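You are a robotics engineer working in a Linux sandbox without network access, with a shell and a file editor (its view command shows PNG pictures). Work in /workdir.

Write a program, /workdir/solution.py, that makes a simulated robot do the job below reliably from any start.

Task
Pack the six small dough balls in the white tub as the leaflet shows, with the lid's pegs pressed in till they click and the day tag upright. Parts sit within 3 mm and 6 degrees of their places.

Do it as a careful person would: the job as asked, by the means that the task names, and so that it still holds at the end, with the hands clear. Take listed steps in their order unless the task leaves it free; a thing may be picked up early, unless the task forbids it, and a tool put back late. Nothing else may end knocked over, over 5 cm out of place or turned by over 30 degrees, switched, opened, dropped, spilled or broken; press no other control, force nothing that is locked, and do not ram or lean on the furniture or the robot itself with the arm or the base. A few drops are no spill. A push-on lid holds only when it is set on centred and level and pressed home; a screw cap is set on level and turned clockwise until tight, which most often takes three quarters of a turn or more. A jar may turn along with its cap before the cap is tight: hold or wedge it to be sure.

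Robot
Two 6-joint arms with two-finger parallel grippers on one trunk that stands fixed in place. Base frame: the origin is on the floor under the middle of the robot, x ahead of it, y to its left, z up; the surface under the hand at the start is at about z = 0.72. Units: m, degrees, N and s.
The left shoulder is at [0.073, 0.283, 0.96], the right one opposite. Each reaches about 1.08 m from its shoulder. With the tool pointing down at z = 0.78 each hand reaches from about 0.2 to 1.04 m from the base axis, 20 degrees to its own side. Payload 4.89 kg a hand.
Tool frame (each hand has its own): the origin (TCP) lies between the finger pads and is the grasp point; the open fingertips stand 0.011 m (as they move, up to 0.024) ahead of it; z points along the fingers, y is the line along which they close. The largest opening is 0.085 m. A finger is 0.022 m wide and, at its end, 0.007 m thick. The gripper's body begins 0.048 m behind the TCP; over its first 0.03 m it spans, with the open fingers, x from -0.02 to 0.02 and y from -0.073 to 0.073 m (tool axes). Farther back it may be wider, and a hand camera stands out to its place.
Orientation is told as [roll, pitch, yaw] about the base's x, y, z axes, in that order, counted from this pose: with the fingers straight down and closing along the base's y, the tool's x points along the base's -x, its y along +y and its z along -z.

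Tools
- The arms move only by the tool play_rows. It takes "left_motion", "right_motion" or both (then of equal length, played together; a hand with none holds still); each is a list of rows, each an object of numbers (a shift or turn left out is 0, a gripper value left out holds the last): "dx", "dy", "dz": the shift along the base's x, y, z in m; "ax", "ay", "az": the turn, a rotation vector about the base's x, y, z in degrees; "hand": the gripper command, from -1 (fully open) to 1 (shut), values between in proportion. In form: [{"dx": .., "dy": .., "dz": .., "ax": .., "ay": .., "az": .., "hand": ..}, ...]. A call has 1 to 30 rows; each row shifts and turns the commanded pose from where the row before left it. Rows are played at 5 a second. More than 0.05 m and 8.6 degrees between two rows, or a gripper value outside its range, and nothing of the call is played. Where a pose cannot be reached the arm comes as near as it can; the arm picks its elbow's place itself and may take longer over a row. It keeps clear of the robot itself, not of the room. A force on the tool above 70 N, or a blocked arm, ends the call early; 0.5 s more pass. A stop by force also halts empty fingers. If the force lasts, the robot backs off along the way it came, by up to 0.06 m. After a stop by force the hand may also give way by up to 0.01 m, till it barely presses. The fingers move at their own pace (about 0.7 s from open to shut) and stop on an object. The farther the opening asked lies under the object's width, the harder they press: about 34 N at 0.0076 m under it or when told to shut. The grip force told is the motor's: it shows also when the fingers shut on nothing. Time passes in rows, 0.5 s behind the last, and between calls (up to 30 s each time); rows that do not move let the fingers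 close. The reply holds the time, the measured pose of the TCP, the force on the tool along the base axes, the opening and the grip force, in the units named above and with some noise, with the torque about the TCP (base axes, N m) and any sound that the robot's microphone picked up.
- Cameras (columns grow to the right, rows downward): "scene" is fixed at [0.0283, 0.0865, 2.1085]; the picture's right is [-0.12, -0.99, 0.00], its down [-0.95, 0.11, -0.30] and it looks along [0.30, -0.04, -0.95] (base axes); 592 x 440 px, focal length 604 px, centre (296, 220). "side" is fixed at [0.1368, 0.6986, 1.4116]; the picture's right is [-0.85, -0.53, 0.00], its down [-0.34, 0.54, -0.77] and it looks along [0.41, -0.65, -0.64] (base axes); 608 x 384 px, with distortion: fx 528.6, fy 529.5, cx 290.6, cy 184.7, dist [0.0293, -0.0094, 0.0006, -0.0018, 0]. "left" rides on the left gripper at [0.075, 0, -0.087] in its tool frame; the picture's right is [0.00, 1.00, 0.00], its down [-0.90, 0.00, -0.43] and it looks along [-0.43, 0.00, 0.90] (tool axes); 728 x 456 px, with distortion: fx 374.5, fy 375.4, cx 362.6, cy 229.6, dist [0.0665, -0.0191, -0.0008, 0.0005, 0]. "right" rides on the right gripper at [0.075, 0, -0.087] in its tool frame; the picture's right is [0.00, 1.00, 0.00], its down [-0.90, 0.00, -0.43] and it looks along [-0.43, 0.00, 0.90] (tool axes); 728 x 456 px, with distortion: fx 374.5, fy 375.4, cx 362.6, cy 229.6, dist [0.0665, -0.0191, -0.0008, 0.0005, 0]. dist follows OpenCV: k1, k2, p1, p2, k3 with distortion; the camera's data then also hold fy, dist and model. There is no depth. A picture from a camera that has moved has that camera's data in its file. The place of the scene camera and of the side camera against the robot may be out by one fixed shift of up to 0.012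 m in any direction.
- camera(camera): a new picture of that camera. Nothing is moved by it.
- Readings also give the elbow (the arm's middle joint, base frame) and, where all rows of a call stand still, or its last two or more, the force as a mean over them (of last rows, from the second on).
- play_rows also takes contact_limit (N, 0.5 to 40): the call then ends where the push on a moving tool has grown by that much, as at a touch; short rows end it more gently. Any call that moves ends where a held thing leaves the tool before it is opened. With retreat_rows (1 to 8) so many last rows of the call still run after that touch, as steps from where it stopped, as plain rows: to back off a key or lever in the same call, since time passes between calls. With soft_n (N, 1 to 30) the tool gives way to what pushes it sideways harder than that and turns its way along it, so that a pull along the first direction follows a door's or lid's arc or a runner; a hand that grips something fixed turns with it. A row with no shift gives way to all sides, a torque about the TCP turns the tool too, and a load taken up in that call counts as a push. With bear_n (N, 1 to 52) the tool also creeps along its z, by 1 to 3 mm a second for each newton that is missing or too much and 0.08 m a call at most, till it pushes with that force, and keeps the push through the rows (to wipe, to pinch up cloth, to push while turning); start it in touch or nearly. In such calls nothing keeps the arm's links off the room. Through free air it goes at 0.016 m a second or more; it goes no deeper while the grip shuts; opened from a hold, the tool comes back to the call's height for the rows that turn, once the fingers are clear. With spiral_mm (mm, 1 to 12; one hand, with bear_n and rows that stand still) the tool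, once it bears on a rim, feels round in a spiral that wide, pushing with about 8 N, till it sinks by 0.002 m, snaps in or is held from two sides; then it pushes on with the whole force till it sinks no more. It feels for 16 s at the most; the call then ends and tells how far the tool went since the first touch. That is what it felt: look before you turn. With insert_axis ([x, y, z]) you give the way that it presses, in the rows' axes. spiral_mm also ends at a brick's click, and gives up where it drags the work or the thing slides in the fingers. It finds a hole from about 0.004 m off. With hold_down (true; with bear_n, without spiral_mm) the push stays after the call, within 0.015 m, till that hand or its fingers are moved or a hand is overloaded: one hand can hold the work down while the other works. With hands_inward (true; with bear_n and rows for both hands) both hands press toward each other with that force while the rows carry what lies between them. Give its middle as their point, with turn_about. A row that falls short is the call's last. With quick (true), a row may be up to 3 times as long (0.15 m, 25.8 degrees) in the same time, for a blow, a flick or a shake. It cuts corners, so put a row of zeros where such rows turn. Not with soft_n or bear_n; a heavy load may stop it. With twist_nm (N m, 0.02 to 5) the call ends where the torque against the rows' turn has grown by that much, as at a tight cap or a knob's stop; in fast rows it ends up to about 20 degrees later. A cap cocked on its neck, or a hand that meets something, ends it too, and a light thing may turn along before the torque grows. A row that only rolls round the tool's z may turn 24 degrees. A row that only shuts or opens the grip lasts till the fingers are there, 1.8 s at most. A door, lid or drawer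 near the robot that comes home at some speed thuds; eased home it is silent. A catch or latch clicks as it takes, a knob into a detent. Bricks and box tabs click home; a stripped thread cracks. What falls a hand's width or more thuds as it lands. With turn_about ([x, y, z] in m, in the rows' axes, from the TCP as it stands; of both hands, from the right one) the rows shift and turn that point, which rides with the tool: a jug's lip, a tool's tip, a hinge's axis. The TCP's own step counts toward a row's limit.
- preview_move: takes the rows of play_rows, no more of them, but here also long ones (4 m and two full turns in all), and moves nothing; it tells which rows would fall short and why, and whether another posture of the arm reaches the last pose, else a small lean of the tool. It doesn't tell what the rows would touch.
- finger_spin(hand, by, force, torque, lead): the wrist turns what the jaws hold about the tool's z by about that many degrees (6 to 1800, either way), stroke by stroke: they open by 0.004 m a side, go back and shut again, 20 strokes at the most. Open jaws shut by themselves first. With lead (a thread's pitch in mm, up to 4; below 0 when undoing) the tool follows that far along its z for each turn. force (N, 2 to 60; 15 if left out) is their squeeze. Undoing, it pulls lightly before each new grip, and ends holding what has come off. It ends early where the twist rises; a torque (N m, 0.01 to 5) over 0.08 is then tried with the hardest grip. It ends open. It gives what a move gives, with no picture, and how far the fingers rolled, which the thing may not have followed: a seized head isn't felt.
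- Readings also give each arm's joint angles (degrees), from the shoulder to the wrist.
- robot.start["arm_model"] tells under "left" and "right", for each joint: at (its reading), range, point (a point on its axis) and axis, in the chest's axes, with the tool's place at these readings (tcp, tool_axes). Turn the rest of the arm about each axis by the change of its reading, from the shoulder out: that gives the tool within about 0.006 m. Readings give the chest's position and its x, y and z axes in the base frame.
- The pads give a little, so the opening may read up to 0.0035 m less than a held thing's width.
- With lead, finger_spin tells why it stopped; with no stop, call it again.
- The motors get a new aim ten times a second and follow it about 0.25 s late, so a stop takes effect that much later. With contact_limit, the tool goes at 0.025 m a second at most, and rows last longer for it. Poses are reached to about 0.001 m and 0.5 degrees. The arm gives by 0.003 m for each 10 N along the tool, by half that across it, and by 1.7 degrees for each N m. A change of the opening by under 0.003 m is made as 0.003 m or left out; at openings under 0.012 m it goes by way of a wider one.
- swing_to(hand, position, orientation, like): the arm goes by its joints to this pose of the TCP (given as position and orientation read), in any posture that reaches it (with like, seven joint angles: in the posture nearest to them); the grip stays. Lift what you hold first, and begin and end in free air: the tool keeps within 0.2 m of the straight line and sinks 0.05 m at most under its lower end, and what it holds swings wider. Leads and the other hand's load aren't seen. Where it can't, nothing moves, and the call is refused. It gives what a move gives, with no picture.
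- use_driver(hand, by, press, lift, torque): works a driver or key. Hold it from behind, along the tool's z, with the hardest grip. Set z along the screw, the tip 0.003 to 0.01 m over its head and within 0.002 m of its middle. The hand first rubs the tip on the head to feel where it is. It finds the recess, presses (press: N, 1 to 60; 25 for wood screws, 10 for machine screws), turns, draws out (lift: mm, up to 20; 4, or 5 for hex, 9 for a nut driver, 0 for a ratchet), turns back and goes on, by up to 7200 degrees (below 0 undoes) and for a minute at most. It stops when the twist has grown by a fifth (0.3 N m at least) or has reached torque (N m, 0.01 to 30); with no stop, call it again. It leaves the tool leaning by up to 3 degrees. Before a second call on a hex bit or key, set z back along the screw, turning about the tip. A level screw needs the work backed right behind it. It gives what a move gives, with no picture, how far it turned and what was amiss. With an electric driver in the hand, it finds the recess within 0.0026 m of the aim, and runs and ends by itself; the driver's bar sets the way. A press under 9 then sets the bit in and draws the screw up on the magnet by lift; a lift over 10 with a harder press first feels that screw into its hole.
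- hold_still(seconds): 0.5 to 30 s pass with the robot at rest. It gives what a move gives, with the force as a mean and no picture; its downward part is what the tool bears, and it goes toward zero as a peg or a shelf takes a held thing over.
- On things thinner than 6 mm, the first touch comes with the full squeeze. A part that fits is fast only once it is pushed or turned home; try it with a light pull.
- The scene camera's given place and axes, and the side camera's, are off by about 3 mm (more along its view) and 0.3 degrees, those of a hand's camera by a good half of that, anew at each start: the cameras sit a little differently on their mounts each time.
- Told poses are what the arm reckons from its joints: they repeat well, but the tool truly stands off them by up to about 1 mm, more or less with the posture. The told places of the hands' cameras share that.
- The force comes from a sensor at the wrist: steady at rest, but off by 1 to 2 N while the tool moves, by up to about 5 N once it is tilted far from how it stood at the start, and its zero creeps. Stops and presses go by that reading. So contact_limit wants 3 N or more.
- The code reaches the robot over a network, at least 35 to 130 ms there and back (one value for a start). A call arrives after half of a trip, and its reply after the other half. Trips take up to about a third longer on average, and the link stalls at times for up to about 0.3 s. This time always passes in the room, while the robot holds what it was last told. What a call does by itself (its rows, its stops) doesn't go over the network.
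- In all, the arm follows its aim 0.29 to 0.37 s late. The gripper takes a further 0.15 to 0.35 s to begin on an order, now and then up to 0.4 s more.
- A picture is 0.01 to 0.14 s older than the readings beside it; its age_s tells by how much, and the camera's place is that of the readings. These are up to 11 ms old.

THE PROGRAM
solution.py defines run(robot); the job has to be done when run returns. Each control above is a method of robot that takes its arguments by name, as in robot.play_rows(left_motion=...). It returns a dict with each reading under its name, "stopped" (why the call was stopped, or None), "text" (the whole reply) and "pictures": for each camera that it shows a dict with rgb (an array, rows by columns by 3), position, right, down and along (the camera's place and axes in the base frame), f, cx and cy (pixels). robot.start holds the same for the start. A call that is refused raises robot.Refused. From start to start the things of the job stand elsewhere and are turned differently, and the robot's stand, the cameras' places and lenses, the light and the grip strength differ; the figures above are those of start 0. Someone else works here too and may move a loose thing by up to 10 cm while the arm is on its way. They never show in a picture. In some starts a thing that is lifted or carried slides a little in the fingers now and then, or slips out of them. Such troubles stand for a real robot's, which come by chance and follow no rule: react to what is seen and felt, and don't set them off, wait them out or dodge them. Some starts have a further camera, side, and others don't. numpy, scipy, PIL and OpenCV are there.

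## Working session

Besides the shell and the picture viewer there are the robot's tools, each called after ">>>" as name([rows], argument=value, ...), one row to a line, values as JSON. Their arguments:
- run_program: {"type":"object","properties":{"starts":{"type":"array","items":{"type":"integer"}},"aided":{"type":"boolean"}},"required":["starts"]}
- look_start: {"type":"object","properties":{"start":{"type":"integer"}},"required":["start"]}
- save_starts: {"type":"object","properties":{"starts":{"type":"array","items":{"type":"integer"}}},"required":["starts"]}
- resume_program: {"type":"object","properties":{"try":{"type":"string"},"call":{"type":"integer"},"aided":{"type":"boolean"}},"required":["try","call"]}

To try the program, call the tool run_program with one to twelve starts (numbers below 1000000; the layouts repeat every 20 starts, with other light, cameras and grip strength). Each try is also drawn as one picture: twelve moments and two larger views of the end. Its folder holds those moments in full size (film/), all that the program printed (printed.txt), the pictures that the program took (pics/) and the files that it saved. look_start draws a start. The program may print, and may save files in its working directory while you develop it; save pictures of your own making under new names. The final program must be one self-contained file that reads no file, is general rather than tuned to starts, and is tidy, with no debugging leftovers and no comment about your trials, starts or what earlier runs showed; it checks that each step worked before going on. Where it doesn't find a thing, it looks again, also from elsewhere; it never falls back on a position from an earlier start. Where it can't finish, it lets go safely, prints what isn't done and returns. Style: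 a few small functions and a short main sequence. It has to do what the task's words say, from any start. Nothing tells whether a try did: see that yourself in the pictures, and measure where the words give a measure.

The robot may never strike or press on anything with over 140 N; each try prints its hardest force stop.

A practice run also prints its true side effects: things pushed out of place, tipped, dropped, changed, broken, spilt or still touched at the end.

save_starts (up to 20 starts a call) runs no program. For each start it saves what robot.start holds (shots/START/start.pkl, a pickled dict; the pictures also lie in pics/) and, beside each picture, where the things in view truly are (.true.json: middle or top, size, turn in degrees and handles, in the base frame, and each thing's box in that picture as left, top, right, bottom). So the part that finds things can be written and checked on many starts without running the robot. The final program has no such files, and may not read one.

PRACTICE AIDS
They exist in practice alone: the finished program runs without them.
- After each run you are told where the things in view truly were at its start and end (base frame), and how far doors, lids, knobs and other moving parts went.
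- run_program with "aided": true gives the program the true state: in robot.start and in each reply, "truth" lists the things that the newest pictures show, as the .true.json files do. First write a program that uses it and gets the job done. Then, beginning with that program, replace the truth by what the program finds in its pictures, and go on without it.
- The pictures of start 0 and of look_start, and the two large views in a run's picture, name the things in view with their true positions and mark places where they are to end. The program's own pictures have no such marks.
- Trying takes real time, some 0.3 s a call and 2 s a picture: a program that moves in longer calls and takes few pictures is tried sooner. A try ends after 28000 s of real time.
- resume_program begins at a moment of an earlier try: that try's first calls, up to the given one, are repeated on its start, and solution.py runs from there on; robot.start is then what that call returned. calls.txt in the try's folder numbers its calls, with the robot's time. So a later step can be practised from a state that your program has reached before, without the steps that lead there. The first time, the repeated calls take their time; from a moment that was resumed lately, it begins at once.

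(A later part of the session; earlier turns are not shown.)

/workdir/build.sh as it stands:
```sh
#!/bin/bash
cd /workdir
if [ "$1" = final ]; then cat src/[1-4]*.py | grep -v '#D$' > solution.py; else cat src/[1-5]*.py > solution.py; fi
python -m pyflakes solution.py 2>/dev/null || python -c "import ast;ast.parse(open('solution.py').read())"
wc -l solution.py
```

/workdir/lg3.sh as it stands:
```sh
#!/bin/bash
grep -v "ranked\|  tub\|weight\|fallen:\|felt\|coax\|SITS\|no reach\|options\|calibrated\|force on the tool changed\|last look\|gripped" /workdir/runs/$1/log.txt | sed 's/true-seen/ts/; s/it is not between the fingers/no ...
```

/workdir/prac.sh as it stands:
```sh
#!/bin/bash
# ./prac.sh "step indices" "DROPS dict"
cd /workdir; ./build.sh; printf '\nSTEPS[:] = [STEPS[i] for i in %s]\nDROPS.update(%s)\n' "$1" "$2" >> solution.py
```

>>> run_program(starts=[402,403,405,406,407,410,411,412,413,414], aided=false)

```text
start 402: the program ran to its end; ended at 494 s after 289 calls; force stops 0; side effects: none; picture: runs/048_start402/film.png
truly, at the start (base frame, m): white dough tub middle [0.465, -0.004, 0.746], turned -86.0 degrees; long divider middle [0.332, 0.014, 0.743], turned -86.0 degrees; short divider middle [0.296, 0.012, 0.743], turned -86.0 degrees; short divider middle [0.261, 0.01, 0.743], turned -86.0 degrees; small dough ball middle [0.275, 0.29, 0.741], turned 122.0 degrees; small dough ball middle [0.317, 0.222, 0.741], turned 172.0 degrees; small dough ball middle [0.343, 0.332, 0.741], turned -138.0 degrees; small dough ball middle [0.385, 0.264, 0.741], turned -88.0 degrees; small dough ball middle [0.411, 0.374, 0.741], turned -38.0 degrees; small dough ball middle [0.453, 0.306, 0.741], turned 12.0 degrees;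 blue tub lid middle [0.434, -0.247, 0.736], turned -3.0 degrees; yellow day tag middle [0.239, -0.233, 0.748], turned -87.0 degrees; red locking peg middle [0.234, -0.136, 0.741], turned 93.0 degrees; red locking peg middle [0.236, -0.179, 0.741], turned 93.0 degrees; oiled steel tray middle [0.364, 0.298, 0.724], turned -58.0 degrees; leaflet middle [0.733, 0.096, 0.841], turned -97.0 degrees
truly, at the end (base frame, m): white dough tub middle [0.462, -0.001, 0.746], turned -86.0 degrees; long divider middle [0.471, 0.0, 0.741], turned 94.0 degrees; short divider middle [0.473, -0.036, 0.741], turned 4.0 degrees; short divider middle [0.469, 0.036, 0.741], turned 3.0 degrees; small dough ball middle [0.275, 0.29, 0.741], turned 122.0 degrees; small dough ball middle [0.317, 0.222, 0.741], turned 172.0 degrees; small dough ball middle [0.343, 0.332, 0.741], turned -138.0 degrees; small dough ball middle [0.385, 0.264, 0.741], turned -88.0 degrees; small dough ball middle [0.411, 0.374, 0.741], turned -38.0 degrees; small dough ball middle [0.453, 0.306, 0.741], turned 12.0 degrees; blue tub lid middle [0.434, -0.247, 0.736], turned -3.0 degrees; yellow day tag middle [0.239, -0.233, 0.748], turned -87.0 degrees; red locking peg middle [0.234, -0.136, 0.741], turned 93.0 degrees; red locking peg middle [0.236, -0.179, 0.741], turned 93.0 degrees; brown takeaway box back wall middle [0.49, -0.588, 0.721], turned to -0.0 degrees (shut 90.0, open 0.0); brown takeaway box left back ear middle [0.367, -0.589, 0.721], turned to 0.0 degrees (shut 90.0, open 0.0)
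truly, parts that move: brown takeaway box back wall turns from 90 (shut) to 0 (open) degrees: -0 at the start, -0 to -0 on the way, -0 at the end; brown takeaway box left back ear turns from 90 (shut) to 0 (open) degrees: 0 at the start, 0 to 0 on the way, 0 at the end
long divider: it is not between the fingers; looking again
short divider: it is not between the fingers; looking again
short divider: it is not between the fingers; looking again
The tub is packed.

start 403: the program ran to its end; ended at 931 s after 620 calls; force stops 0; side effects: none; picture: runs/048_start403/film.png
truly, at the start (base frame, m): white dough tub middle [0.567, 0.01, 0.746], turned -95.0 degrees; long divider middle [0.416, 0.064, 0.743], turned -89.0 degrees; short divider middle [0.38, 0.063, 0.743], turned -89.0 degrees; short divider middle [0.344, 0.063, 0.743], turned -89.0 degrees; small dough ball middle [0.452, 0.345, 0.741], turned 79.0 degrees; small dough ball middle [0.437, 0.267, 0.741], turned 129.0 degrees; small dough ball middle [0.53, 0.33, 0.741], turned 179.0 degrees; small dough ball middle [0.515, 0.252, 0.741], turned -131.0 degrees; small dough ball middle [0.609, 0.315, 0.741], turned -81.0 degrees; small dough ball middle [0.594, 0.237, 0.741], turned -31.0 degrees; blue tub lid middle [0.544, -0.241, 0.736], turned -5.0 degrees; yellow day tag middle [0.359, -0.28, 0.748], turned -76.0 degrees; red locking peg middle [0.336, -0.186, 0.741], turned 104.0 degrees; red locking peg middle [0.346, -0.228, 0.741], turned 104.0 degrees; peg holder middle [0.349, -0.239, 0.729], turned -76.0 degrees; divider rack middle [0.38, 0.063, 0.729], turned -89.0 degrees
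truly, at the end (base frame, m): white dough tub middle [0.563, 0.009, 0.746], turned -95.0 degrees; long divider middle [0.572, 0.008, 0.741], turned 84.0 degrees; short divider middle [0.546, 0.04, 0.726], turned -87.0 degrees; short divider middle [0.569, -0.028, 0.745], turned 174.0 degrees; small dough ball middle [0.452, 0.345, 0.741], turned 79.0 degrees; small dough ball middle [0.437, 0.267, 0.741], turned 129.0 degrees; small dough ball middle [0.53, 0.33, 0.741], turned 179.0 degrees; small dough ball middle [0.515, 0.252, 0.741], turned -131.0 degrees; small dough ball middle [0.609, 0.315, 0.741], turned -81.0 degrees; small dough ball middle [0.594, 0.237, 0.741], turned -31.0 degrees; blue tub lid middle [0.544, -0.241, 0.736], turned -5.0 degrees; yellow day tag middle [0.359, -0.28, 0.748], turned -76.0 degrees; red locking peg middle [0.336, -0.186, 0.741], turned 104.0 degrees; red locking peg middle [0.346, -0.228, 0.741], turned 104.0 degrees; brown takeaway box left back ear middle [0.467, -0.589, 0.721], turned to 0.0 degrees (shut 90.0, open 0.0); brown takeaway box left side middle [0.467, -0.697, 0.721], turned to 0.0 degrees (shut 90.0, open 0.0)
truly, parts that move: brown takeaway box left back ear turns from 90 (shut) to 0 (open) degrees: 0 at the start, 0 to 0 on the way, 0 at the end; brown takeaway box left side turns from 90 (shut) to 0 (open) degrees: 0 at the start, 0 to 0 on the way, 0 at the end
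long divider: it is not between the fingers; looking again
short divider: it is not between the fingers; looking again
short divider: it is not between the fingers; looking again
Stopped: the short divider doesn't get to its place. Not in place: short divider, short divider

start 405: the program ran to its end; ended at 555 s after 336 calls; force stops 0; side effects: none; picture: runs/048_start405/film.png
truly, at the start (base frame, m): white dough tub middle [0.553, -0.075, 0.746], turned -94.0 degrees; long divider middle [0.41, -0.069, 0.743], turned -92.0 degrees; short divider middle [0.374, -0.068, 0.743], turned -92.0 degrees; short divider middle [0.338, -0.067, 0.743], turned -92.0 degrees; small dough ball middle [0.422, 0.212, 0.741], turned 121.0 degrees; small dough ball middle [0.463, 0.144, 0.741], turned 171.0 degrees; small dough ball middle [0.49, 0.253, 0.741], turned -139.0 degrees; small dough ball middle [0.532, 0.185, 0.741], turned -89.0 degrees; small dough ball middle [0.559, 0.295, 0.741], turned -39.0 degrees; small dough ball middle [0.6, 0.226, 0.741], turned 11.0 degrees; blue tub lid middle [0.606, -0.331, 0.736], turned -5.0 degrees; yellow day tag middle [0.355, -0.316, 0.748], turned -90.0 degrees; red locking peg middle [0.355, -0.219, 0.741], turned 90.0 degrees; red locking peg middle [0.355, -0.262, 0.741], turned 90.0 degrees; brown takeaway box lid flap middle [0.59, -0.487, 0.721], turned to 0.0 degrees (shut 90.0, open 0.0); brown takeaway box right lid wing middle [0.703, -0.582, 0.721], turned to 0.0 degrees (shut 90.0, open 0.0)
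truly, at the end (base frame, m): white dough tub middle [0.551, -0.073, 0.746], turned -94.0 degrees; long divider middle [0.56, -0.074, 0.741], turned 86.0 degrees; short divider middle [0.557, -0.11, 0.741], turned 176.0 degrees; short divider middle [0.563, -0.038, 0.741], turned 176.0 degrees; small dough ball middle [0.422, 0.212, 0.741], turned 121.0 degrees; small dough ball middle [0.463, 0.144, 0.741], turned 171.0 degrees; small dough ball middle [0.49, 0.253, 0.741], turned -139.0 degrees; small dough ball middle [0.532, 0.185, 0.741], turned -89.0 degrees; small dough ball middle [0.559, 0.295, 0.741], turned -39.0 degrees; small dough ball middle [0.6, 0.226, 0.741], turned 11.0 degrees; blue tub lid middle [0.606, -0.331, 0.736], turned -5.0 degrees; yellow day tag middle [0.355, -0.316, 0.748], turned -90.0 degrees; red locking peg middle [0.355, -0.219, 0.741], turned 90.0 degrees; red locking peg middle [0.355, -0.262, 0.741], turned 90.0 degrees; brown takeaway box left lid wing middle [0.478, -0.582, 0.721], turned to 0.0 degrees (shut 90.0, open 0.0); brown takeaway box left back ear middle [0.467, -0.689, 0.721], turned to 0.0 degrees (shut 90.0, open 0.0)
truly, parts that move: brown takeaway box lid flap turns from 90 (shut) to 0 (open) degrees: 0 at the start, 0 to 0 on the way, 0 at the end; brown takeaway box right lid wing turns from 90 (shut) to 0 (open) degrees: 0 at the start, 0 to 0 on the way, 0 at the end; brown takeaway box left lid wing turns from 90 (shut) to 0 (open) degrees: 0 at the start, 0 to 0 on the way, 0 at the end; brown takeaway box left back ear turns from 90 (shut) to 0 (open) degrees: 0 at the start, 0 to 0 on the way, 0 at the end
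long divider: it is not between the fingers; looking again
short divider: it is not between the fingers; looking again
short divider: it is not between the fingers; looking again
The tub is packed.

start 406: the program ran to its end; ended at 502 s after 299 calls; force stops 0; side effects: none; picture: runs/048_start406/film.png
truly, at the start (base frame, m): white dough tub middle [0.623, -0.054, 0.746], turned -86.0 degrees; long divider middle [0.469, -0.077, 0.743], turned -81.0 degrees; short divider middle [0.433, -0.083, 0.743], turned -81.0 degrees; short divider middle [0.398, -0.088, 0.743], turned -81.0 degrees; small dough ball middle [0.498, 0.272, 0.741], turned 86.0 degrees; small dough ball middle [0.492, 0.193, 0.741], turned 136.0 degrees; small dough ball middle [0.578, 0.267, 0.741], turned -174.0 degrees; small dough ball middle [0.572, 0.187, 0.741], turned -124.0 degrees; small dough ball middle [0.657, 0.261, 0.741], turned -74.0 degrees; small dough ball middle [0.652, 0.182, 0.741], turned -24.0 degrees; blue tub lid middle [0.587, -0.295, 0.736], turned 2.0 degrees; yellow day tag middle [0.393, -0.327, 0.748], turned -88.0 degrees; red locking peg middle [0.389, -0.23, 0.741], turned 92.0 degrees; red locking peg middle [0.391, -0.273, 0.741], turned 92.0 degrees; oiled steel tray middle [0.575, 0.227, 0.724], turned -94.0 degrees; peg holder middle [0.391, -0.285, 0.729], turned -88.0 degrees
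truly, at the end (base frame, m): white dough tub middle [0.621, -0.052, 0.746], turned -86.0 degrees; long divider middle [0.63, -0.052, 0.741], turned 94.0 degrees; short divider middle [0.633, -0.088, 0.741], turned 4.0 degrees; short divider middle [0.627, -0.015, 0.741], turned -176.0 degrees; small dough ball middle [0.498, 0.272, 0.741], turned 86.0 degrees; small dough ball middle [0.492, 0.193, 0.741], turned 136.0 degrees; small dough ball middle [0.578, 0.267, 0.741], turned -174.0 degrees; small dough ball middle [0.572, 0.187, 0.741], turned -124.0 degrees; small dough ball middle [0.657, 0.261, 0.741], turned -74.0 degrees; small dough ball middle [0.652, 0.182, 0.741], turned -24.0 degrees; blue tub lid middle [0.587, -0.295, 0.736], turned 2.0 degrees; yellow day tag middle [0.393, -0.327, 0.748], turned -88.0 degrees; red locking peg middle [0.389, -0.23, 0.741], turned 92.0 degrees; red locking peg middle [0.391, -0.273, 0.741], turned 92.0 degrees; brown takeaway box left back ear middle [0.517, -0.639, 0.721], turned to 0.0 degrees (shut 90.0, open 0.0); brown takeaway box left lid wing middle [0.528, -0.532, 0.721], turned to 0.0 degrees (shut 90.0, open 0.0)
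truly, parts that move: brown takeaway box left back ear turns from 90 (shut) to 0 (open) degrees: 0 at the start, 0 to 0 on the way, 0 at the end; brown takeaway box left lid wing turns from 90 (shut) to 0 (open) degrees: 0 at the start, 0 to 0 on the way, 0 at the end
long divider: it is not between the fingers; looking again
short divider: it is not between the fingers; looking again
short divider: it is not between the fingers; looking again
The tub is packed.

start 407: the program ran to its end; ended at 527 s after 320 calls; force stops 0; side effects: none; picture: runs/048_start407/film.png
truly, at the start (base frame, m): white dough tub middle [0.606, -0.145, 0.746], turned -99.0 degrees; long divider middle [0.446, -0.129, 0.743], turned -92.0 degrees; short divider middle [0.41, -0.128, 0.743], turned -92.0 degrees; short divider middle [0.374, -0.127, 0.743], turned -92.0 degrees; small dough ball middle [0.519, 0.186, 0.741], turned 78.0 degrees; small dough ball middle [0.502, 0.107, 0.741], turned 128.0 degrees; small dough ball middle [0.597, 0.169, 0.741], turned 178.0 degrees; small dough ball middle [0.58, 0.091, 0.741], turned -132.0 degrees; small dough ball middle [0.675, 0.153, 0.741], turned -82.0 degrees; small dough ball middle [0.659, 0.074, 0.741], turned -32.0 degrees; blue tub lid middle [0.595, -0.39, 0.736], turned 0.0 degrees; yellow day tag middle [0.4, -0.405, 0.748], turned -88.0 degrees; red locking peg middle [0.397, -0.308, 0.741], turned 92.0 degrees; red locking peg middle [0.398, -0.351, 0.741], turned 92.0 degrees; brown takeaway box lid flap middle [0.64, -0.537, 0.721], turned to 0.0 degrees (shut 90.0, open 0.0); oiled steel tray middle [0.589, 0.13, 0.724], turned -102.0 degrees
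truly, at the end (base frame, m): white dough tub middle [0.605, -0.14, 0.746], turned -99.0 degrees; long divider middle [0.613, -0.142, 0.741], turned 81.0 degrees; short divider middle [0.608, -0.178, 0.741], turned -9.0 degrees; short divider middle [0.619, -0.106, 0.741], turned 171.0 degrees; small dough ball middle [0.519, 0.186, 0.741], turned 78.0 degrees; small dough ball middle [0.502, 0.107, 0.741], turned 128.0 degrees; small dough ball middle [0.597, 0.169, 0.741], turned 178.0 degrees; small dough ball middle [0.58, 0.091, 0.741], turned -132.0 degrees; small dough ball middle [0.675, 0.153, 0.741], turned -82.0 degrees; small dough ball middle [0.659, 0.074, 0.741], turned -32.0 degrees; blue tub lid middle [0.595, -0.39, 0.736], turned 0.0 degrees; yellow day tag middle [0.4, -0.405, 0.748], turned -88.0 degrees; red locking peg middle [0.397, -0.308, 0.741], turned 92.0 degrees; red locking peg middle [0.398, -0.351, 0.741], turned 92.0 degrees; brown takeaway box left lid wing middle [0.528, -0.632, 0.721], turned to 0.0 degrees (shut 90.0, open 0.0); brown takeaway box left back ear middle [0.517, -0.739, 0.721], turned to 0.0 degrees (shut 90.0, open 0.0)
truly, parts that move: brown takeaway box lid flap turns from 90 (shut) to 0 (open) degrees: 0 at the start, 0 to 0 on the way, 0 at the end; brown takeaway box left lid wing turns from 90 (shut) to 0 (open) degrees: 0 at the start, 0 to 0 on the way, 0 at the end; brown takeaway box left back ear turns from 90 (shut) to 0 (open) degrees: 0 at the start, 0 to 0 on the way, 0 at the end
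long divider: it is not between the fingers; looking again
short divider: it is not between the fingers; looking again
short divider: it is not between the fingers; looking again
The tub is packed.

start 410: the program ran to its end; ended at 560 s after 335 calls; force stops 0; side effects: none; picture: runs/048_start410/film.png
truly, at the start (base frame, m): white dough tub middle [0.45, 0.014, 0.746], turned -90.0 degrees; long divider middle [0.321, 0.037, 0.743], turned -81.0 degrees; short divider middle [0.285, 0.031, 0.743], turned -81.0 degrees; short divider middle [0.25, 0.025, 0.743], turned -81.0 degrees; small dough ball middle [0.36, 0.368, 0.741], turned 72.0 degrees; small dough ball middle [0.335, 0.292, 0.741], turned 122.0 degrees; small dough ball middle [0.436, 0.343, 0.741], turned 172.0 degrees; small dough ball middle [0.411, 0.267, 0.741], turned -138.0 degrees; small dough ball middle [0.512, 0.319, 0.741], turned -88.0 degrees; small dough ball middle [0.487, 0.243, 0.741], turned -38.0 degrees; blue tub lid middle [0.44, -0.223, 0.736], turned 0.0 degrees; yellow day tag middle [0.237, -0.236, 0.748], turned -87.0 degrees; red locking peg middle [0.233, -0.139, 0.741], turned 93.0 degrees; red locking peg middle [0.235, -0.182, 0.741], turned 93.0 degrees; leaflet middle [0.739, 0.011, 0.841], turned -94.0 degrees; oiled steel tray middle [0.424, 0.305, 0.724], turned -108.0 degrees
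truly, at the end (base frame, m): white dough tub middle [0.448, 0.017, 0.746], turned -91.0 degrees; long divider middle [0.457, 0.016, 0.741], turned 90.0 degrees; short divider middle [0.457, -0.02, 0.741], turned 180.0 degrees; short divider middle [0.457, 0.053, 0.741], turned 179.0 degrees; small dough ball middle [0.36, 0.368, 0.741], turned 72.0 degrees; small dough ball middle [0.335, 0.292, 0.741], turned 122.0 degrees; small dough ball middle [0.436, 0.343, 0.741], turned 172.0 degrees; small dough ball middle [0.411, 0.267, 0.741], turned -138.0 degrees; small dough ball middle [0.512, 0.319, 0.741], turned -88.0 degrees; small dough ball middle [0.487, 0.243, 0.741], turned -38.0 degrees; blue tub lid middle [0.44, -0.223, 0.736], turned 0.0 degrees; yellow day tag middle [0.237, -0.236, 0.748], turned -87.0 degrees; red locking peg middle [0.233, -0.139, 0.741], turned 93.0 degrees; red locking peg middle [0.235, -0.182, 0.741], turned 93.0 degrees; brown takeaway box back wall middle [0.49, -0.588, 0.721], turned to -0.0 degrees (shut 90.0, open 0.0); brown takeaway box left back ear middle [0.367, -0.589, 0.721], turned to 0.0 degrees (shut 90.0, open 0.0)
truly, parts that move: brown takeaway box back wall turns from 90 (shut) to 0 (open) degrees: -0 at the start, -0 to -0 on the way, -0 at the end; brown takeaway box left back ear turns from 90 (shut) to 0 (open) degrees: 0 at the start, 0 to 0 on the way, 0 at the end; brown takeaway box lid flap turns from 90 (shut) to 0 (open) degrees: 0 at the start, 0 to 0 on the way, 0 at the end; brown takeaway box lid turns from 90 (shut) to 0 (open) degrees: 0 at the start, 0 to 0 on the way, 0 at the end
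long divider: it is not between the fingers; looking again
short divider: it is not between the fingers; looking again
short divider: it is not between the fingers; looking again
The tub is packed.

start 411: the program ran to its end; ended at 457 s after 271 calls; force stops 0; side effects: none; picture: runs/048_start411/film.png
truly, at the start (base frame, m): white dough tub middle [0.751, -0.048, 0.746], turned -87.0 degrees; long divider middle [0.618, -0.111, 0.743], turned -95.0 degrees; short divider middle [0.583, -0.108, 0.743], turned -95.0 degrees; short divider middle [0.547, -0.105, 0.743], turned -95.0 degrees; small dough ball middle [0.638, 0.252, 0.741], turned 89.0 degrees; small dough ball middle [0.637, 0.172, 0.741], turned 139.0 degrees; small dough ball middle [0.718, 0.251, 0.741], turned -171.0 degrees; small dough ball middle [0.717, 0.171, 0.741], turned -121.0 degrees; small dough ball middle [0.798, 0.25, 0.741], turned -71.0 degrees; small dough ball middle [0.797, 0.17, 0.741], turned -21.0 degrees; blue tub lid middle [0.741, -0.342, 0.736], turned 2.0 degrees; yellow day tag middle [0.537, -0.368, 0.748], turned -106.0 degrees; red locking peg middle [0.564, -0.274, 0.741], turned 74.0 degrees; red locking peg middle [0.552, -0.316, 0.741], turned 74.0 degrees; oiled steel tray middle [0.718, 0.211, 0.724], turned -91.0 degrees; peg holder middle [0.549, -0.327, 0.729], turned -106.0 degrees
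truly, at the end (base frame, m): white dough tub middle [0.749, -0.049, 0.746], turned -87.0 degrees; long divider middle [0.758, -0.049, 0.741], turned -87.0 degrees; short divider middle [0.76, -0.085, 0.741], turned -177.0 degrees; short divider middle [0.756, -0.013, 0.741], turned -177.0 degrees; small dough ball middle [0.638, 0.252, 0.741], turned 89.0 degrees; small dough ball middle [0.637, 0.172, 0.741], turned 139.0 degrees; small dough ball middle [0.718, 0.251, 0.741], turned -171.0 degrees; small dough ball middle [0.717, 0.171, 0.741], turned -121.0 degrees; small dough ball middle [0.798, 0.25, 0.741], turned -71.0 degrees; small dough ball middle [0.797, 0.17, 0.741], turned -21.0 degrees; blue tub lid middle [0.741, -0.342, 0.736], turned 2.0 degrees; yellow day tag middle [0.537, -0.368, 0.748], turned -106.0 degrees; red locking peg middle [0.564, -0.274, 0.741], turned 74.0 degrees; red locking peg middle [0.552, -0.316, 0.741], turned 74.0 degrees; brown takeaway box left lid wing middle [0.678, -0.582, 0.721], turned to 0.0 degrees (shut 90.0, open 0.0); brown takeaway box left back ear middle [0.667, -0.689, 0.721], turned to 0.0 degrees (shut 90.0, open 0.0)
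truly, parts that move: brown takeaway box left lid wing turns from 90 (shut) to 0 (open) degrees: 0 at the start, 0 to 0 on the way, 0 at the end; brown takeaway box left back ear turns from 90 (shut) to 0 (open) degrees: 0 at the start, 0 to 0 on the way, 0 at the end
long divider: it is not between the fingers; looking again
short divider: it is not between the fingers; looking again
short divider: it is not between the fingers; looking again
The tub is packed.

start 412: the program ran to its end; ended at 463 s after 288 calls; force stops 0; side effects: none; picture: runs/048_start412/film.png
truly, at the start (base frame, m): white dough tub middle [0.484, -0.004, 0.746], turned -94.0 degrees; long divider middle [0.355, -0.01, 0.743], turned -91.0 degrees; short divider middle [0.319, -0.009, 0.743], turned -91.0 degrees; short divider middle [0.283, -0.009, 0.743], turned -91.0 degrees; small dough ball middle [0.335, 0.311, 0.741], turned 106.0 degrees; small dough ball middle [0.357, 0.234, 0.741], turned 156.0 degrees; small dough ball middle [0.412, 0.332, 0.741], turned -154.0 degrees; small dough ball middle [0.434, 0.255, 0.741], turned -104.0 degrees; small dough ball middle [0.489, 0.354, 0.741], turned -54.0 degrees; small dough ball middle [0.511, 0.277, 0.741], turned -4.0 degrees; blue tub lid middle [0.445, -0.24, 0.736], turned 0.0 degrees; yellow day tag middle [0.26, -0.267, 0.748], turned -77.0 degrees; red locking peg middle [0.239, -0.173, 0.741], turned 103.0 degrees; red locking peg middle [0.248, -0.215, 0.741], turned 103.0 degrees; leaflet middle [0.741, -0.042, 0.841], turned -97.0 degrees; oiled steel tray middle [0.423, 0.294, 0.724], turned -74.0 degrees
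truly, at the end (base frame, m): white dough tub middle [0.482, -0.003, 0.746], turned -94.0 degrees; long divider middle [0.491, -0.003, 0.741], turned 86.0 degrees; short divider middle [0.489, -0.039, 0.741], turned -4.0 degrees; short divider middle [0.494, 0.032, 0.741], turned -4.0 degrees; small dough ball middle [0.335, 0.311, 0.741], turned 106.0 degrees; small dough ball middle [0.357, 0.234, 0.741], turned 156.0 degrees; small dough ball middle [0.412, 0.332, 0.741], turned -154.0 degrees; small dough ball middle [0.434, 0.255, 0.741], turned -104.0 degrees; small dough ball middle [0.489, 0.354, 0.741], turned -54.0 degrees; small dough ball middle [0.511, 0.277, 0.741], turned -4.0 degrees; blue tub lid middle [0.445, -0.24, 0.736], turned 0.0 degrees; yellow day tag middle [0.26, -0.267, 0.748], turned -77.0 degrees; red locking peg middle [0.239, -0.173, 0.741], turned 103.0 degrees; red locking peg middle [0.248, -0.215, 0.741], turned 103.0 degrees; brown takeaway box back wall middle [0.49, -0.588, 0.721], turned to -0.0 degrees (shut 90.0, open 0.0); brown takeaway box left back ear middle [0.367, -0.589, 0.721], turned to 0.0 degrees (shut 90.0, open 0.0)
truly, parts that move: brown takeaway box back wall turns from 90 (shut) to 0 (open) degrees: -0 at the start, -0 to -0 on the way, -0 at the end; brown takeaway box left back ear turns from 90 (shut) to 0 (open) degrees: 0 at the start, 0 to 0 on the way, 0 at the end
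long divider: it is not between the fingers; looking again
short divider: it is not between the fingers; looking again
short divider: it is not between the fingers; looking again
The tub is packed.

start 413: the program ran to its end; ended at 526 s after 306 calls; force stops 0; side effects: none; picture: runs/048_start413/film.png
truly, at the start (base frame, m): white dough tub middle [0.471, -0.096, 0.746], turned -94.0 degrees; long divider middle [0.319, -0.072, 0.743], turned -77.0 degrees; short divider middle [0.284, -0.08, 0.743], turned -77.0 degrees; short divider middle [0.249, -0.088, 0.743], turned -77.0 degrees; small dough ball middle [0.348, 0.226, 0.741], turned 82.0 degrees; small dough ball middle [0.336, 0.146, 0.741], turned 132.0 degrees; small dough ball middle [0.427, 0.214, 0.741], turned -178.0 degrees; small dough ball middle [0.415, 0.135, 0.741], turned -128.0 degrees; small dough ball middle [0.506, 0.202, 0.741], turned -78.0 degrees; small dough ball middle [0.495, 0.123, 0.741], turned -28.0 degrees; blue tub lid middle [0.441, -0.341, 0.736], turned -2.0 degrees; yellow day tag middle [0.263, -0.35, 0.748], turned -87.0 degrees; red locking peg middle [0.257, -0.253, 0.741], turned 93.0 degrees; red locking peg middle [0.26, -0.296, 0.741], turned 93.0 degrees; leaflet middle [0.728, -0.147, 0.841], turned -90.0 degrees; oiled steel tray middle [0.421, 0.174, 0.724], turned -98.0 degrees
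truly, at the end (base frame, m): white dough tub middle [0.489, -0.137, 0.746], turned -94.0 degrees; long divider middle [0.499, -0.139, 0.741], turned 86.0 degrees; short divider middle [0.496, -0.174, 0.741], turned -4.0 degrees; short divider middle [0.502, -0.102, 0.741], turned -5.0 degrees; small dough ball middle [0.348, 0.226, 0.741], turned 82.0 degrees; small dough ball middle [0.336, 0.146, 0.741], turned 132.0 degrees; small dough ball middle [0.427, 0.214, 0.741], turned -178.0 degrees; small dough ball middle [0.415, 0.135, 0.741], turned -128.0 degrees; small dough ball middle [0.506, 0.202, 0.741], turned -78.0 degrees; small dough ball middle [0.495, 0.123, 0.741], turned -28.0 degrees; blue tub lid middle [0.441, -0.341, 0.736], turned -2.0 degrees; yellow day tag middle [0.263, -0.35, 0.748], turned -87.0 degrees; red locking peg middle [0.257, -0.253, 0.741], turned 93.0 degrees; red locking peg middle [0.26, -0.296, 0.741], turned 93.0 degrees; red seal ring middle [0.495, 0.625, 0.724], turned 90.0 degrees; brown takeaway box left lid wing middle [0.378, -0.582, 0.721], turned to 0.0 degrees (shut 90.0, open 0.0)
truly, parts that move: brown takeaway box left lid wing turns from 90 (shut) to 0 (open) degrees: 0 at the start, 0 to 0 on the way, 0 at the end; brown takeaway box lid turns from 90 (shut) to 0 (open) degrees: 0 at the start, 0 to 0 on the way, 0 at the end
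long divider: it is not between the fingers; looking again
short divider: it is not between the fingers; looking again
short divider: it is not between the fingers; looking again
The tub is packed.

start 414: the program ran to its end; ended at 538 s after 343 calls; force stops 0; side effects: none; picture: runs/048_start414/film.png
truly, at the start (base frame, m): white dough tub middle [0.534, 0.003, 0.746], turned -92.0 degrees; long divider middle [0.404, -0.014, 0.743], turned -95.0 degrees; short divider middle [0.368, -0.011, 0.743], turned -95.0 degrees; short divider middle [0.332, -0.007, 0.743], turned -95.0 degrees; small dough ball middle [0.404, 0.316, 0.741], turned 83.0 degrees; small dough ball middle [0.395, 0.237, 0.741], turned 133.0 degrees; small dough ball middle [0.484, 0.306, 0.741], turned -177.0 degrees; small dough ball middle [0.474, 0.227, 0.741], turned -127.0 degrees; small dough ball middle [0.563, 0.297, 0.741], turned -77.0 degrees; small dough ball middle [0.553, 0.217, 0.741], turned -27.0 degrees; blue tub lid middle [0.535, -0.236, 0.736], turned 1.0 degrees; yellow day tag middle [0.291, -0.276, 0.748], turned -119.0 degrees; red locking peg middle [0.339, -0.191, 0.741], turned 61.0 degrees; red locking peg middle [0.318, -0.229, 0.741], turned 61.0 degrees; oiled steel tray middle [0.479, 0.267, 0.724], turned -97.0 degrees; brown takeaway box lid flap middle [0.54, -0.387, 0.721], turned to 0.0 degrees (shut 90.0, open 0.0)
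truly, at the end (base frame, m): white dough tub middle [0.531, 0.005, 0.746], turned -92.0 degrees; long divider middle [0.54, 0.005, 0.741], turned 88.0 degrees; short divider middle [0.538, -0.031, 0.741], turned 178.0 degrees; short divider middle [0.541, 0.041, 0.741], turned 178.0 degrees; small dough ball middle [0.404, 0.316, 0.741], turned 83.0 degrees; small dough ball middle [0.395, 0.237, 0.741], turned 133.0 degrees; small dough ball middle [0.484, 0.306, 0.741], turned -177.0 degrees; small dough ball middle [0.474, 0.227, 0.741], turned -127.0 degrees; small dough ball middle [0.563, 0.297, 0.741], turned -77.0 degrees; small dough ball middle [0.553, 0.217, 0.741], turned -27.0 degrees; blue tub lid middle [0.535, -0.236, 0.736], turned 1.0 degrees; yellow day tag middle [0.291, -0.276, 0.748], turned -119.0 degrees; red locking peg middle [0.339, -0.191, 0.741], turned 61.0 degrees; red locking peg middle [0.318, -0.229, 0.741], turned 61.0 degrees; brown takeaway box left back ear middle [0.417, -0.589, 0.721], turned to 0.0 degrees (shut 90.0, open 0.0); brown takeaway box left side middle [0.417, -0.697, 0.721], turned to 0.0 degrees (shut 90.0, open 0.0)
truly, parts that move: brown takeaway box lid flap turns from 90 (shut) to 0 (open) degrees: 0 at the start, 0 to 0 on the way, 0 at the end; brown takeaway box left back ear turns from 90 (shut) to 0 (open) degrees: 0 at the start, 0 to 0 on the way, 0 at the end; brown takeaway box left side turns from 90 (shut) to 0 (open) degrees: 0 at the start, 0 to 0 on the way, 0 at the end
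long divider: it is not between the fingers; looking again
short divider: it is not between the fingers; looking again
short divider: it is not between the fingers; looking again
The tub is packed.
```

```bash
cd /workdir; cp dev/final_a.py solution.py; ./lg3.sh 048_start403 "STEP short" 24 140; echo ==413; grep -n "  tub \[\|STEP\|FAILED\|DROP\|calibrated" runs/048_start413/log.txt | cut -c1-110 | head -30; echo; grep -h "  take .* \(2[0-9]\|3[0-9]\) as\|dragged\|caged" runs/048_*/log.txt | cut -c1-100
```

```text
STEP short divider 283.3
  inspect short divider [381 63.1 726 -89.4 0 0] level 0.96 
  take [-20 0 38 0 0 0] 16 as [381 63 726 -89 0 0]
PRACTICE DROP short divider | since grasp 5.9 s 67 mm
FAILED not held [381 83 830 -89 0 0] 317.4 | since grasp 5.9 s 67 mm
 SURVEY short divider [381.  83.]
  inspect short divider [383 57.6 739.8 -89 0 90] FREE 0.97 
  dragged [0.5 -30 0 0 0 0] [367.1 27.2 764.5 0.9 0 0.2] [-0.5  1.6  4.7]
  inspect short divider [383.6 35.7 737.1 90.9 7.3 -90.4] FREE 0.96 
  take [58 14 20 0 0 -78] 46 as [384 36 737 -89 -7 90]
    ! left row 20 (left hand): SLIP [] [563.1 6.6 888.2 -4.6 -0.6 -36.1] [-0.7 -1.9 -2.4] 0.0
FAILED not held [563 7 888 -5 -1 -36] 413.9 | since grasp 10.3 s 277 mm
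 SURVEY short divider [563.   7.]
  inspect short divider [533 40.1 726 -86.6 0 -90] FREE 0.94 
NOROOM [533 40 726 -87 0 -90]
  inspect short divider [344.9 61.8 726 -89.1 0 0] level 0.96 
  take [-20 0 38 0 0 0] 16 as [345 62 726 91 0 0]
    depth [-0.8  0.4  4. ] False
  inspect short divider [573.6 -25.5 728 -4.7 0.9 0.1] FREE 0.92 
  take [-20 0 38 0 0 0] 16 as [574 -26 728 -5 1 0]
    depth [-1.  -0.1  4.1] False
  inspect short divider [570 -25.9 728.9 175.3 0 0] FREE 0.93 
  take [-20 0 38 0 0 0] 16 as [570 -26 729 -5 0 0]
    depth [-0.9  0.   4.4] False
==413
3:  tub [-71.38 -96.85 -94.36] 0.91
4:calibrated left [-2.07 1.2 2.39 0.17 0.22 -0.05] [480.52 -96.26 720 -94.38 0 0] [1.18 1.06 1.  ] [0.89, 0.92
6:  tub [40.   23.47  0.01] 0.83
7:calibrated left [-1.29 1.37 2.28 0 0.11 0.02] [500.85 -139.44 720 -94.33 0 0] [1.17 1.06 1.  ] [0.9, 0.9, 0.
8:calibrated right [-0.14 1.47 -0.47 -0.17 0.14 0.05] [500.42 -139.61 720 -94.3 0 0] [1.   1.03 1.05] [0.89, 0
9:STEP long divider 94.0
16:  tub [ 0.67 -0.24 -0.02] 0.69
22:PRACTICE DROP long divider | since grasp 5.9 s 66 mm
23:FAILED it is not between the fingers [319 -72 830 103 0 0] 149.7 | since grasp 5.9 s 66 mm
25:  tub [-0.43 -0.3   0.03] 0.94
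42:  tub [-0.36  1.12 -0.03] 0.9
43:  tub [-0.49 -0.32  0.  ] 0.95
47:  tub [-1.3   0.62 -0.05] 0.94
50:STEP short divider 281.5
53:  tub [ 0.04 -0.87  0.09] 0.93
59:PRACTICE DROP short divider | since grasp 5.9 s 66 mm
60:FAILED it is not between the fingers [280 -60 830 -77 0 0] 315.3 | since grasp 5.9 s 66 mm
62:  tub [-0.04  0.23 -0.03] 0.93
71:  tub [ 0.03  0.03 -0.  ] 0.93
80:  tub [ 0.39 -1.   -0.29] 0.9
83:STEP short divider 401.1
86:  tub [-0.04 -0.1  -0.  ] 0.9
92:PRACTICE DROP short divider | since grasp 5.9 s 66 mm
93:FAILED it is not between the fingers [244 -68 829 -78 0 0] 432.1 | since grasp 5.9 s 66 mm
95:  tub [-0.12  0.07  0.01] 0.92
104:  tub [-0.06 -0.09 -0.02] 0.9
113:  tub [ 0.02 -0.65  0.28] 0.87

  take [35 0 38 0 0 0] 31 as [369 -18 720 -86 0 0]
  dragged [0.5 -30 0 0 0 0] [367.1 27.2 764.5 0.9 0 0.2] [-0.5  1.6  4.7]
  dragged [0.8 -30 0 0 0 0] [445.8 -142.4 747.8 1.4 0 0.2] [0.1 2.5 6.2]
  dragged [-11.4 9.8 0 0 0 0] [416.5 -36.3 753.2 -170.5 0.1 -0.1] [ 1.5 -1.3  3.8]
```

```bash
cd /workdir; ./prac.sh "range(9,13)" '{"lid": (0.4, 1), "peg": (0.8, 1), "day tag": (1, 1), "seed": 11, "when": (0.8, 7.5)}'
```

```text
1624 solution.py
```

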